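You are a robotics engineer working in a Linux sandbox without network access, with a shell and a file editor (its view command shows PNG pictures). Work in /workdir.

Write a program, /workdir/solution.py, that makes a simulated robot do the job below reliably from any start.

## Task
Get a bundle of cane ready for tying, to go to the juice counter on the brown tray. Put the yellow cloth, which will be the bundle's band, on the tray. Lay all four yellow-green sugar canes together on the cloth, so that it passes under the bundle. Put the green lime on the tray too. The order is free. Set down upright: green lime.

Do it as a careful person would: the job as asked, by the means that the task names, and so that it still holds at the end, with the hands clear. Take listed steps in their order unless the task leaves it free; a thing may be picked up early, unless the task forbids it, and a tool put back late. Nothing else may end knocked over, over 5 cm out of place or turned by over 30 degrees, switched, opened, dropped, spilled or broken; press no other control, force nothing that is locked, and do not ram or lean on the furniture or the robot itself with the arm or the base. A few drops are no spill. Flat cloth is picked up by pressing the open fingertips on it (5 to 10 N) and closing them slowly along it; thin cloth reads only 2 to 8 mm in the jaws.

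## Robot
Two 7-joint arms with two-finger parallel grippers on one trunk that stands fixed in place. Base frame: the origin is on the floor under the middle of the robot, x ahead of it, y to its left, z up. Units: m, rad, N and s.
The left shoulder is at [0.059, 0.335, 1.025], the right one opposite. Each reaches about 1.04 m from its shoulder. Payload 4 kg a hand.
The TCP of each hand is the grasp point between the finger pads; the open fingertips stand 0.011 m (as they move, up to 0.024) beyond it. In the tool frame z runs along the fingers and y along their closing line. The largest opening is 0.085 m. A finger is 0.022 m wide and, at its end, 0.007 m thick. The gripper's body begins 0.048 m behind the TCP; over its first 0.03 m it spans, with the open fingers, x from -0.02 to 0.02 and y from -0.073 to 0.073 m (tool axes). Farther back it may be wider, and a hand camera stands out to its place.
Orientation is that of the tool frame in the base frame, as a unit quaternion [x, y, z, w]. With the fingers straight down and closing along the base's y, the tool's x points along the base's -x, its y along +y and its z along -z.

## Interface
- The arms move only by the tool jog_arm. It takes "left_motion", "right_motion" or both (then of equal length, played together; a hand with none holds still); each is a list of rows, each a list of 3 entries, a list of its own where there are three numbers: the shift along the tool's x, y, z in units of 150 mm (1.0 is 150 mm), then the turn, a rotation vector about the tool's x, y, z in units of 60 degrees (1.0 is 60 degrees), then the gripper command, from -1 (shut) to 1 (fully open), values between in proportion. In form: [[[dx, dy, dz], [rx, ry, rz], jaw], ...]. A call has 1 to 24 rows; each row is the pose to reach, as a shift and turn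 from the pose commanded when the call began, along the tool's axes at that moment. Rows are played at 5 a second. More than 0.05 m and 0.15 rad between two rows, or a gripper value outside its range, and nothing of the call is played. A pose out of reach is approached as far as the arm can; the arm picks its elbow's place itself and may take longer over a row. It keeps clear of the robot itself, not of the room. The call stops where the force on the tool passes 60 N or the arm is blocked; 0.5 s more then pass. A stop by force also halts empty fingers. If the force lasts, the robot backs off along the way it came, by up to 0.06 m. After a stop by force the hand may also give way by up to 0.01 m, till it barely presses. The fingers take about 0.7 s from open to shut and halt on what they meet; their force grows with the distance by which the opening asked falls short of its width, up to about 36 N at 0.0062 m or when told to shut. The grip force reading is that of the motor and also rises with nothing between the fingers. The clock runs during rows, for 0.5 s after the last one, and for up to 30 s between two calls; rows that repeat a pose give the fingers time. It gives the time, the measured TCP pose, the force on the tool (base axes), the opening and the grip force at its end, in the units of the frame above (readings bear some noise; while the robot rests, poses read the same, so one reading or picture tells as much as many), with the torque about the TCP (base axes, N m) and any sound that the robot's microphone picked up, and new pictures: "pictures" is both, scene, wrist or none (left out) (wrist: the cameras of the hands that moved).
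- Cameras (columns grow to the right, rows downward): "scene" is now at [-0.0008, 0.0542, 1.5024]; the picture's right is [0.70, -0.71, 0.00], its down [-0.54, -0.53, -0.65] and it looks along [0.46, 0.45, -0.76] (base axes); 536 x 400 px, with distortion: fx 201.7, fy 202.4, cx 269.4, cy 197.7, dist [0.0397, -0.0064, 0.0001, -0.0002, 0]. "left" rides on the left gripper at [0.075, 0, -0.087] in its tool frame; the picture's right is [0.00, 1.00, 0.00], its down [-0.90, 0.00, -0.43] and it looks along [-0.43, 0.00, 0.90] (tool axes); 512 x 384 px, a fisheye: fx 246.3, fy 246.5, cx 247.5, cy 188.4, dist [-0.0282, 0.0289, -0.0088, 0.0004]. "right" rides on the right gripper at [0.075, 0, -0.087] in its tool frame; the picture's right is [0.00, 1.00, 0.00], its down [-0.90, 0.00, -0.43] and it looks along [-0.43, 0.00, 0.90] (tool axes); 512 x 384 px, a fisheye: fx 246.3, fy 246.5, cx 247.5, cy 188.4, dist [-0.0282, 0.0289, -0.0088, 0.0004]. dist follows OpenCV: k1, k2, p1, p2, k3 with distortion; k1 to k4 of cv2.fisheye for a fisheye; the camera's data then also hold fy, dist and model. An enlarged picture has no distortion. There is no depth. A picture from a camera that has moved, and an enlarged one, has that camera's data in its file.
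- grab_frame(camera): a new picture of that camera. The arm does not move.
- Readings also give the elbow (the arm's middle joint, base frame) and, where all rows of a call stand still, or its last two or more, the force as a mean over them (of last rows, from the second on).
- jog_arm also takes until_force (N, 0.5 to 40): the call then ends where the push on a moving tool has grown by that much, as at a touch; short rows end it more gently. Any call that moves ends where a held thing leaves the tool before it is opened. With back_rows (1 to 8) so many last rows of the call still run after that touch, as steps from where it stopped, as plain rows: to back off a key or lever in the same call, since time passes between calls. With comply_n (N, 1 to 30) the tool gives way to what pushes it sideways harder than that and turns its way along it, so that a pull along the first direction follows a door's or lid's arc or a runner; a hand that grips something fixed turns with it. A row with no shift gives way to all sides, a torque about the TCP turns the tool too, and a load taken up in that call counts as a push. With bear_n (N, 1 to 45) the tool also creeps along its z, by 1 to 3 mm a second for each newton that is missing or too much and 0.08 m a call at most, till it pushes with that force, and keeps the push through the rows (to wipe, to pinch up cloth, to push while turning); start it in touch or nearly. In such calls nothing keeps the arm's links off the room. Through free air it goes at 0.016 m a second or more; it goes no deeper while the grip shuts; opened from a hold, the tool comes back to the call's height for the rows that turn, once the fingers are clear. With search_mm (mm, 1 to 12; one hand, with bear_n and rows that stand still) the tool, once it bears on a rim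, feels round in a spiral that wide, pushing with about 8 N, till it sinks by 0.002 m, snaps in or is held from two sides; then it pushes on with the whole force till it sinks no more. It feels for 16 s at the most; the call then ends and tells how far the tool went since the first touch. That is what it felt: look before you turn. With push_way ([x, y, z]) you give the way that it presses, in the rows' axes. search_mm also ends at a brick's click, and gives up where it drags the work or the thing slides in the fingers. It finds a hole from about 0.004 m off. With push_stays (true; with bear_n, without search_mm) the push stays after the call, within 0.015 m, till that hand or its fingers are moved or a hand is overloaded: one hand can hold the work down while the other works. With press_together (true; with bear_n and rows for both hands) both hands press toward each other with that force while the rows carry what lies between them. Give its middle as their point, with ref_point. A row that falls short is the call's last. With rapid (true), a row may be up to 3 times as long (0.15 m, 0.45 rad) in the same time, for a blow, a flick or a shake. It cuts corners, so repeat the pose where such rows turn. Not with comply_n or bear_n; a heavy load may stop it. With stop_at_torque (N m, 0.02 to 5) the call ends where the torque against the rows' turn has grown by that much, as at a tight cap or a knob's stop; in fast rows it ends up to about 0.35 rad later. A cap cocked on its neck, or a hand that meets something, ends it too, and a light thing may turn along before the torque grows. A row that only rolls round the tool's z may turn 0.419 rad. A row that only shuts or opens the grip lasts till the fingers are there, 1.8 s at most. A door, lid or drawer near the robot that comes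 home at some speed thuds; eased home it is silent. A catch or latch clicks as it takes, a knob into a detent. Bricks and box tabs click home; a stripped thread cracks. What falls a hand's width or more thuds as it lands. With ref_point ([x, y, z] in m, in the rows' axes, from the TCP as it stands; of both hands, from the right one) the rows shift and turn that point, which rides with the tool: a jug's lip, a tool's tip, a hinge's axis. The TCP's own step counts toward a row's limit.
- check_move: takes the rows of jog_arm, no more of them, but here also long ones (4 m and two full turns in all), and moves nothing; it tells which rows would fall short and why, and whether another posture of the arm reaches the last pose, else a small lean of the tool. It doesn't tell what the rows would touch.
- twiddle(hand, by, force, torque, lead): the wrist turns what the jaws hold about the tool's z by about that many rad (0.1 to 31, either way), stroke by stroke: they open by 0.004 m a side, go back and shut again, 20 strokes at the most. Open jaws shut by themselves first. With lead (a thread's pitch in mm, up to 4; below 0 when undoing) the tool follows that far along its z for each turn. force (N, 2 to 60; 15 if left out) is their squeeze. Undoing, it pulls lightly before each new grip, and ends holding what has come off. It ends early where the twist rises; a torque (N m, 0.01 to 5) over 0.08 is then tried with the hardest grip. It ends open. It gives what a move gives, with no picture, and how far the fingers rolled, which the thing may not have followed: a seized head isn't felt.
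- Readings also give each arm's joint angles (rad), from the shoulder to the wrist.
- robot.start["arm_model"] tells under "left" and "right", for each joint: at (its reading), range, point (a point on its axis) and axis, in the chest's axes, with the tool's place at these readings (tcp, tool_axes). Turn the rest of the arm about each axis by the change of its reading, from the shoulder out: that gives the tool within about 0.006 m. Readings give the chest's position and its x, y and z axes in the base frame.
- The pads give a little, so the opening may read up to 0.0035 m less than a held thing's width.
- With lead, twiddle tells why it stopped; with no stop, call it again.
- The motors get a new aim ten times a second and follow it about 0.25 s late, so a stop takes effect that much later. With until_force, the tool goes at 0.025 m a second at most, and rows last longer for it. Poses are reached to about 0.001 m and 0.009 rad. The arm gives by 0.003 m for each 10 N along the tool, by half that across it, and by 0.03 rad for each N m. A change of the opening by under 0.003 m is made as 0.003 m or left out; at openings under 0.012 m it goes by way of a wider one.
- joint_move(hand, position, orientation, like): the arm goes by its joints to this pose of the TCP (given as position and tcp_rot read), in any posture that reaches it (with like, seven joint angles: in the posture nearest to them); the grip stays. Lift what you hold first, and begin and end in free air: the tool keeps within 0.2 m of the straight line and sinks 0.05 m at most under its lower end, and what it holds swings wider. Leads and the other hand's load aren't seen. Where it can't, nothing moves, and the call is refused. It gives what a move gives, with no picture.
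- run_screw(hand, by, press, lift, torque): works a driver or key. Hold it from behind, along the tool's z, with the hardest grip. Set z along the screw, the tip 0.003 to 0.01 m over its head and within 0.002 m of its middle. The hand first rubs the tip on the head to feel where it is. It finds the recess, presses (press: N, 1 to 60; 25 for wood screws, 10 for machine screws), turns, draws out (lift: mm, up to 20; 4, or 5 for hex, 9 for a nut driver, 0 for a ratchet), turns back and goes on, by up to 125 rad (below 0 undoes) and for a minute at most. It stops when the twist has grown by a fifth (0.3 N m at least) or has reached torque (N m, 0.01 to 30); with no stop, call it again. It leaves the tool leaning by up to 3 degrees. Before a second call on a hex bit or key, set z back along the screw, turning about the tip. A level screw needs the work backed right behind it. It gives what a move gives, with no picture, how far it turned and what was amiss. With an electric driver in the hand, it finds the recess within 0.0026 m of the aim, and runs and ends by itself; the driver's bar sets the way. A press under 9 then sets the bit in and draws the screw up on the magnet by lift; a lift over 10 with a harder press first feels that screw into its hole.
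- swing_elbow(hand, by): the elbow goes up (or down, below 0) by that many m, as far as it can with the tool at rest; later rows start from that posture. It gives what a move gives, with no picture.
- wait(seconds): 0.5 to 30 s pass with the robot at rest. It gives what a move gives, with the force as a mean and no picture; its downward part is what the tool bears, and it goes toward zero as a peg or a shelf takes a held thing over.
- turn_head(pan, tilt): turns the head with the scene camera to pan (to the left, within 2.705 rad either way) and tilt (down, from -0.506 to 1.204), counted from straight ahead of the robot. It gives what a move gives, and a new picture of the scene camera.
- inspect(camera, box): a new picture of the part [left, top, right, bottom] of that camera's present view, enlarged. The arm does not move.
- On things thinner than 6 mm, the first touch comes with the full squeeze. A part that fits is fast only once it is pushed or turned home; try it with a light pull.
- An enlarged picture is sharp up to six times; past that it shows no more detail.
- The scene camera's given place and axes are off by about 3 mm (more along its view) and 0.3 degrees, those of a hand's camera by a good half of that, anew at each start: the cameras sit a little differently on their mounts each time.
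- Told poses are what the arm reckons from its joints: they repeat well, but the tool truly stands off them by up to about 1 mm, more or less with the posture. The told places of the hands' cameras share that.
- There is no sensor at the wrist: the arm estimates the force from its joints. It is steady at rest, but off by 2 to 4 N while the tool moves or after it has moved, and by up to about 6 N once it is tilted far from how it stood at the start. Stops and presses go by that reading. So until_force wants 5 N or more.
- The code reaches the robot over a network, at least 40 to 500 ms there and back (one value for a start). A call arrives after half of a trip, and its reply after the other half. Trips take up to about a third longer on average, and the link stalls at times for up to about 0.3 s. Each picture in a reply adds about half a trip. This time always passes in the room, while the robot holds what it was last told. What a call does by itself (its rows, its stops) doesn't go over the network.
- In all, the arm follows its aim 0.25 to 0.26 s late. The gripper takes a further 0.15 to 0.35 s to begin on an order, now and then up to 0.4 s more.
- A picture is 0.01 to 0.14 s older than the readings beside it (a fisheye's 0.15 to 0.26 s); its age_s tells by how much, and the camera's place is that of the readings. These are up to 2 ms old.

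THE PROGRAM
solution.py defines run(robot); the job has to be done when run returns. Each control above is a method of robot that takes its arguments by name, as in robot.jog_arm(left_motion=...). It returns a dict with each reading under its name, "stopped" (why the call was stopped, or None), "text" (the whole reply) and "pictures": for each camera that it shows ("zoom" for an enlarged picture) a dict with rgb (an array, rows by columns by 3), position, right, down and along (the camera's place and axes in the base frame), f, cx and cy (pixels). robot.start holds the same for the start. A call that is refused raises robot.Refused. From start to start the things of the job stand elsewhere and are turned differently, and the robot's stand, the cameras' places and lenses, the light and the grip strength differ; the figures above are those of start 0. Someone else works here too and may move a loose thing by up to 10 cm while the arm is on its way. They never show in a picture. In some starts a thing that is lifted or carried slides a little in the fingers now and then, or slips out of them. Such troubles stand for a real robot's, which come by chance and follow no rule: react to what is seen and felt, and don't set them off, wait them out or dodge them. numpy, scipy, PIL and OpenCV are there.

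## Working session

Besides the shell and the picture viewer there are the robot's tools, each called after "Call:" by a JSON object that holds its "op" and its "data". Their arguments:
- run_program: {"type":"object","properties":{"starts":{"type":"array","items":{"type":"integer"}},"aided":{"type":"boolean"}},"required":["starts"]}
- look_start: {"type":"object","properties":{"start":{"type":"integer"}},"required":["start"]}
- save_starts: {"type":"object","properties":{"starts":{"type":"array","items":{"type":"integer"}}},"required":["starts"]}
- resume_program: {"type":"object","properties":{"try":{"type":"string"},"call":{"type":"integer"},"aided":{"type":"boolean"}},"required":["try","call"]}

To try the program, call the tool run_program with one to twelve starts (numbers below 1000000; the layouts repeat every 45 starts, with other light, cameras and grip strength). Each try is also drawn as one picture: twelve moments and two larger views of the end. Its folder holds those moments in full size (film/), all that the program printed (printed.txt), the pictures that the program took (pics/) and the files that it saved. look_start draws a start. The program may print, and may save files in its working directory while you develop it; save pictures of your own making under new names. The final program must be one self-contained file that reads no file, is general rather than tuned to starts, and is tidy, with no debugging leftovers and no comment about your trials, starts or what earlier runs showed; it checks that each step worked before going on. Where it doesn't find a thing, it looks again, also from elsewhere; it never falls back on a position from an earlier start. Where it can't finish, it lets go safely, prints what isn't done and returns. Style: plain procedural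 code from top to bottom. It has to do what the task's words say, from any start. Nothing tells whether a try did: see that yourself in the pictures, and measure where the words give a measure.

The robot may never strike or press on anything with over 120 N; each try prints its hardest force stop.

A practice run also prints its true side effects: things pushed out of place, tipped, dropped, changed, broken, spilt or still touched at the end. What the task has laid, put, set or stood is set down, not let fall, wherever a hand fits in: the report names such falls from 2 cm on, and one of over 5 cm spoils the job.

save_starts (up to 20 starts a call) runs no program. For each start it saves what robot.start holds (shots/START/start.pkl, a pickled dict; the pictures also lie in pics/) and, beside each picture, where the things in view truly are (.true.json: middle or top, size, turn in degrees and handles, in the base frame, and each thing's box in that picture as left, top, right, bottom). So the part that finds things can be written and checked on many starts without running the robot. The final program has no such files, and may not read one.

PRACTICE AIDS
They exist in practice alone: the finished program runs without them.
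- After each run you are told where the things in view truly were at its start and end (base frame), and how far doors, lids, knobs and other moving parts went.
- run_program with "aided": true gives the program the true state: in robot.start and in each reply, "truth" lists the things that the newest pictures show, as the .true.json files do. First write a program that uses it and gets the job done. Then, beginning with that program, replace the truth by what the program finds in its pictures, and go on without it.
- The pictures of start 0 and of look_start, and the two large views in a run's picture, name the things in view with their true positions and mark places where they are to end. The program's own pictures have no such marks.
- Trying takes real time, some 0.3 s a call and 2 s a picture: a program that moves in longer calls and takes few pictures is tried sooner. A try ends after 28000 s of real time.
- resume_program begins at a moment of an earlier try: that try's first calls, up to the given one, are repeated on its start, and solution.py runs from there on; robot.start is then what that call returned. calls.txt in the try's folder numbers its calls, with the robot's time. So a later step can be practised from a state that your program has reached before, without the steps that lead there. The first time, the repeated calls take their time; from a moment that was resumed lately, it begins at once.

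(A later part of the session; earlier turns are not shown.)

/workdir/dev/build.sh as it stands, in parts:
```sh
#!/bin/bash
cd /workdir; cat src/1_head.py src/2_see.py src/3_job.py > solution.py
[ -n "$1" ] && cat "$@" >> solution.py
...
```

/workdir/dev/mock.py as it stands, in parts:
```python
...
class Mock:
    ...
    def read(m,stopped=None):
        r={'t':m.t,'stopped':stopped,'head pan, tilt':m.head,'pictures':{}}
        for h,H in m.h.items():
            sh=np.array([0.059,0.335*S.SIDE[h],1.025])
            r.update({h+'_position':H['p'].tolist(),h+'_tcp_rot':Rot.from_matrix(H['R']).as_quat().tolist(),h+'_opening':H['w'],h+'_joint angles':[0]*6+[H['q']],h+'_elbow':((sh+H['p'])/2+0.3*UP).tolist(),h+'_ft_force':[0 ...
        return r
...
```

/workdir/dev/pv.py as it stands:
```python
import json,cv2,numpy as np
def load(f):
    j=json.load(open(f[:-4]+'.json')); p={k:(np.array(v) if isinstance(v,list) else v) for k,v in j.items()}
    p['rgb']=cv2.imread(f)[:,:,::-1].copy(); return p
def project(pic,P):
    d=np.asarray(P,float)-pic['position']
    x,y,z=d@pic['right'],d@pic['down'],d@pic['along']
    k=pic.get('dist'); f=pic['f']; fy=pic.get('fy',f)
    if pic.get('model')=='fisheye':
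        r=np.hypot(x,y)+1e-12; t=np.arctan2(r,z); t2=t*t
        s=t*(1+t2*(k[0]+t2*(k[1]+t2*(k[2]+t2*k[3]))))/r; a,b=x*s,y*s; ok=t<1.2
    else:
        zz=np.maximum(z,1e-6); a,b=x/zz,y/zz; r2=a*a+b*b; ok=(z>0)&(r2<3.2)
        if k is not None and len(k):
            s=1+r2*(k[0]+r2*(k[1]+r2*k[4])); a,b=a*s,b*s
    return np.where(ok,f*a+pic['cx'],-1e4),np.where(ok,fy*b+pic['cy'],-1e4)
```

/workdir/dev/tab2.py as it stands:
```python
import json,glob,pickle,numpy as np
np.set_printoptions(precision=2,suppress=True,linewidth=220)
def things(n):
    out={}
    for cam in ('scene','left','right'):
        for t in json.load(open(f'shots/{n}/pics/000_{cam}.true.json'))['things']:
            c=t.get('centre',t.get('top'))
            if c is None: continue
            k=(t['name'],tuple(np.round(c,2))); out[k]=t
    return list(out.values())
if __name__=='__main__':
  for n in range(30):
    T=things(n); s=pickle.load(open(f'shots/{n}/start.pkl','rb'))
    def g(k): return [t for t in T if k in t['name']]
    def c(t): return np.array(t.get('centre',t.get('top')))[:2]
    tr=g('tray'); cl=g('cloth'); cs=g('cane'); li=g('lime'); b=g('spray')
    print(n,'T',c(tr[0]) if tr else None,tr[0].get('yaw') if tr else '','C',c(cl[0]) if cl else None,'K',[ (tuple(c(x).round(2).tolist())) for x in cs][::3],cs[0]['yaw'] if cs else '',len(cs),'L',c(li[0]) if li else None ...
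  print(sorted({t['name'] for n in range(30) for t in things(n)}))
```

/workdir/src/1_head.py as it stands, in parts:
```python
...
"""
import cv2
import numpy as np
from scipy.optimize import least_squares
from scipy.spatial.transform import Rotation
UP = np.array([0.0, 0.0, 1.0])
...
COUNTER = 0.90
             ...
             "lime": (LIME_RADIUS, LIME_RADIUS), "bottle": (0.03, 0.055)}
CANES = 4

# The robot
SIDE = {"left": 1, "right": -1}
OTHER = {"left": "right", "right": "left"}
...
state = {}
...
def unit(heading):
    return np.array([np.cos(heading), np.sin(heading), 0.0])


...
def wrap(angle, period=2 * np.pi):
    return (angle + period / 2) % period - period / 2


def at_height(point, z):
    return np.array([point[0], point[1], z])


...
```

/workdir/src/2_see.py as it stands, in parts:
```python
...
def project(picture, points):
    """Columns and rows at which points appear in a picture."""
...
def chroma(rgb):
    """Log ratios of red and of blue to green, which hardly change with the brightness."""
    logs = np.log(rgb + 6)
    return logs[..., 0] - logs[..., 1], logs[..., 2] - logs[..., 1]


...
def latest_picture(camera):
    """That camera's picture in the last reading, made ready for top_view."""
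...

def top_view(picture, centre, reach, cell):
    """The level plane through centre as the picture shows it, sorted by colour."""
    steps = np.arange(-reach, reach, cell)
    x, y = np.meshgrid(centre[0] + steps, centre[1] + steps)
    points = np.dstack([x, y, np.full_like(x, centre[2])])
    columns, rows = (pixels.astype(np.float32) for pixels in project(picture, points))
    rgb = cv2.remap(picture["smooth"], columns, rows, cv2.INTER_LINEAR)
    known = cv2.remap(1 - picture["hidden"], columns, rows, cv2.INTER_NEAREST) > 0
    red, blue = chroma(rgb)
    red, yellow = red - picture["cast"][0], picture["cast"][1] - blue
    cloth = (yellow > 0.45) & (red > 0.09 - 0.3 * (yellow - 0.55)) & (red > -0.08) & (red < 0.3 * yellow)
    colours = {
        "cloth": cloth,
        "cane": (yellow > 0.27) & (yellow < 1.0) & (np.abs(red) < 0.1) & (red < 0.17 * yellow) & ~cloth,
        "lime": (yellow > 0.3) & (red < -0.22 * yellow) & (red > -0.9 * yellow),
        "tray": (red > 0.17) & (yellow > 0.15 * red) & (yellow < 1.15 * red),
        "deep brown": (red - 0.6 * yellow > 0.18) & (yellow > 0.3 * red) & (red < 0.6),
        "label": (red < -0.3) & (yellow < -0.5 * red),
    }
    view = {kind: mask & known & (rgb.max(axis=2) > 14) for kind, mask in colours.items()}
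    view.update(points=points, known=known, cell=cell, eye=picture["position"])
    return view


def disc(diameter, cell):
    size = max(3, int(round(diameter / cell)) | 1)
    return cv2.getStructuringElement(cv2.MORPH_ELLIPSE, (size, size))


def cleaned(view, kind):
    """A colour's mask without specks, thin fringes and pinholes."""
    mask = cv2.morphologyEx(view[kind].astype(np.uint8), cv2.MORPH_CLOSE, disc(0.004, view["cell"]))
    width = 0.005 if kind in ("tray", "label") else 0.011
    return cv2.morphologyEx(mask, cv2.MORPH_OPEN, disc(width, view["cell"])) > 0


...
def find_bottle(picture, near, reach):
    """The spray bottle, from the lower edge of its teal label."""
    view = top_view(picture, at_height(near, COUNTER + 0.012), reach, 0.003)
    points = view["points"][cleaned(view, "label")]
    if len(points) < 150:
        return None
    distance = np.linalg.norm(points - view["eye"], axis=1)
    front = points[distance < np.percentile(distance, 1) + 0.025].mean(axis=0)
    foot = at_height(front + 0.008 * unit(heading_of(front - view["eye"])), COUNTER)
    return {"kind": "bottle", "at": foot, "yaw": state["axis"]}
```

```bash
cd /workdir && cp -r src src_009 && python3 - <<'E'
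s=open('src/2_see.py').read()
old=s[s.index('def top_view('):s.index('def disc(')]
new='''def colours_at(picture, points):
    """Masks of the colours that the picture shows in the directions of a grid of points."""
    columns, rows = (pixels.astype(np.float32) for pixels in project(picture, points))
    rgb = cv2.remap(picture["smooth"], columns, rows, cv2.INTER_LINEAR)
    known = cv2.remap(1 - picture["hidden"], columns, rows, cv2.INTER_NEAREST) > 0
    red, blue = chroma(rgb)
    red, yellow = red - picture["cast"][0], picture["cast"][1] - blue
    cloth = (yellow > 0.45) & (red > 0.09 - 0.3 * (yellow - 0.55)) & (red > -0.08) & (red < 0.3 * yellow)
    colours = {
        "cloth": cloth,
        "cane": (yellow > 0.27) & (yellow < 1.0) & (np.abs(red) < 0.1) & (red < 0.17 * yellow) & ~cloth,
        "lime": (yellow > 0.3) & (red < -0.22 * yellow) & (red > -0.9 * yellow),
        "tray": (red > 0.17) & (yellow > 0.15 * red) & (yellow < 1.15 * red),
        "deep brown": (red - 0.6 * yellow > 0.18) & (yellow > 0.3 * red) & (red < 0.6),
        "teal": (red < -0.3) & (yellow < -0.5 * red),
        "dark green": (red < -0.2) & (yellow > -0.2 * red) & (yellow < -red),
    }
    view = {kind: mask & known & (rgb.max(axis=2) > 14) for kind, mask in colours.items()}
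    return dict(view, points=points, known=known, brightness=np.log(rgb.mean(axis=2) + 6), eye=picture["position"])


def top_view(picture, centre, reach, cell):
    """The level plane through centre as the picture shows it, sorted by colour."""
    steps = np.arange(-reach, reach, cell)
    x, y = np.meshgrid(centre[0] + steps, centre[1] + steps)
    return dict(colours_at(picture, np.dstack([x, y, np.full_like(x, centre[2])])), cell=cell)


'''
s=s.replace(old,new).replace('("tray", "label")','("tray", "teal")').replace('cleaned(view, "label")','cleaned(view, "teal")')
s=s.rstrip('\n')+'''


def square_to_wall(picture, heading):
    """The direction, nearest to the heading, that most of the room's level edges share or cross."""
    view = top_view(picture, at_height(0.7 * unit(state["ahead"]), COUNTER), 0.55, 0.004)
    dy, dx = np.gradient(cv2.GaussianBlur(view["brightness"], (0, 0), 2.0))
    weights = np.minimum(np.hypot(dx, dy), 0.05) * cv2.erode(view["known"].astype(np.uint8), disc(0.06, 0.004))
    votes, angles = np.histogram(np.arctan2(dy, dx) % (np.pi / 2), 180, (0, np.pi / 2), weights=weights)
    return heading + wrap(angles[gaussian_filter1d(votes, 4, mode="wrap").argmax()] - heading, np.pi / 2)


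def find_dispenser(picture):
    """The dispenser's button. It is green like the sign above it, and their spacing tells the distance."""
    cell = 0.002
    headings, slopes = np.meshgrid(state["ahead"] + np.arange(-1.1, 1.1, cell), np.arange(-0.35, 0.05, cell))
    view = colours_at(picture, picture["position"] + np.dstack([np.cos(headings), np.sin(headings), slopes]))
    mask = cv2.morphologyEx(view["dark green"].astype(np.uint8), cv2.MORPH_CLOSE, disc(0.014, cell))
    blobs = []
    for contour in cv2.findContours(mask, cv2.RETR_EXTERNAL, cv2.CHAIN_APPROX_SIMPLE)[0]:
        moments = cv2.moments(cv2.convexHull(contour))
        if moments["m00"] > 100:
            blobs.append((headings[0, 0] + cell * moments["m10"] / moments["m00"],
                          slopes[0, 0] + cell * moments["m01"] / moments["m00"], moments["m00"] * cell ** 2))
    for (heading, slope, area), (sign_heading, sign_slope, sign_area) in permutations(blobs, 2):
        distance = SIGN_ABOVE_BUTTON / max(sign_slope - slope, 1e-3)
        button = picture["position"] + distance * (unit(heading) + slope * UP)
        if abs(sign_heading - heading) < 0.02 and abs(button[2] - BUTTON_HEIGHT) < 0.03 and 4 < sign_area / area < 9:
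            return {"kind": "dispenser", "at": button, "yaw": square_to_wall(picture, heading)}
    return None
'''
open('src/2_see.py','w').write(s)
h=open('src/1_head.py').read()
h=h.replace('import cv2\nimport numpy as np\n','from itertools import permutations\n\nimport cv2\nimport numpy as np\nfrom scipy.ndimage import gaussian_filter1d\n')
h=h.replace('CANES = 4\n','CANES = 4\nBUTTON_HEIGHT = 1.345\nSIGN_ABOVE_BUTTON = 0.075\n')
open('src/1_head.py','w').write(h)
E
cat > dev/td.py <<'E'
import sys,pickle,glob; sys.path.insert(0,'/workdir/dev')
from tab2 import *
from pv import load
exec(open('src/1_head.py').read()+open('src/2_see.py').read())
def frame(s):
    T=things(s); cl=[t for t in T if 'cloth' in t['name']][0]['centre']; ca=[t for t in T if 'cane' in t['name']][0]
    a=np.radians(ca['yaw']+90); a=(a+np.pi/2)%np.pi-np.pi/2
    R=np.array([[np.cos(a),-np.sin(a)],[np.sin(a),np.cos(a)]])
    return a,lambda p:np.r_[(np.array(p[:2])-cl[:2])@R+[0.647,-0.002],p[2:]]
def go(s,pic=None):
    st=pickle.load(open(f'shots/{s}/start.pkl','rb')); a,f=frame(s)
    state.clear(); state.update(reading=st,shoulder={h:np.add(st["chest position"], st["arm_model"][h]["point"][1]) for h in SIDE},ahead=st['head pan, tilt'][0],cast={})
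    if pic: st['pictures']['scene']=load(pic)
    p=latest_picture('scene')
    if pic: p['hidden'][:]=0
    d=find_dispenser(p)
    print(s,d and np.round(f(d['at'])-[1.01,-0.2,1.345],3).tolist(),round(np.degrees(square_to_wall(p,a)-a),1))
if __name__=='__main__':
    for s in range(30): go(s)
    for s in (0,2,4,20):
        for f in sorted(glob.glob(f'runs/009_start{s}/pics/*scene.png'))[1:3]: go(s,f)
E
python3 dev/td.py
```

```text
0 None 0.5
1 None -0.5
2 [-0.017, 0.0, 0.004] 1.0
3 [-0.019, 0.012, 0.003] 0.0
4 [-0.007, 0.003, 0.009] -0.5
5 [0.059, -0.006, -0.007] 0.5
6 [-0.008, -0.001, 0.007] 0.0
7 [-0.019, 0.012, 0.002] 0.0
8 None 1.0
9 [-0.01, 0.009, 0.003] 1.0
10 None -1.0
11 [-0.019, 0.002, 0.002] 0.0
12 None -0.5
13 [-0.02, 0.002, -0.001] 0.0
14 None 0.5
15 [-0.007, -0.002, -0.001] 0.0
16 [-0.016, 0.005, 0.003] 0.0
17 None 0.5
18 None 0.5
19 [-0.014, 0.002, 0.001] -0.5
20 [-0.004, 0.002, -0.001] 0.0
21 None 0.5
22 [-0.008, 0.003, 0.005] 0.0
23 [0.003, 0.009, -0.004] 0.5
24 [-0.011, 0.0, 0.0] 0.0
25 None 0.5
26 [-0.008, 0.009, -0.0] 0.5
27 None 0.0
28 None 0.0
29 [-0.007, 0.003, 0.008] -0.5
0 [-0.011, 0.006, 0.003] 0.0
0 [-0.01, 0.006, 0.003] 0.5
2 [-0.011, 0.001, 0.003] 1.0
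4 [0.014, -0.002, 0.005] 0.0
20 [-0.003, 0.002, -0.002] -0.5
```

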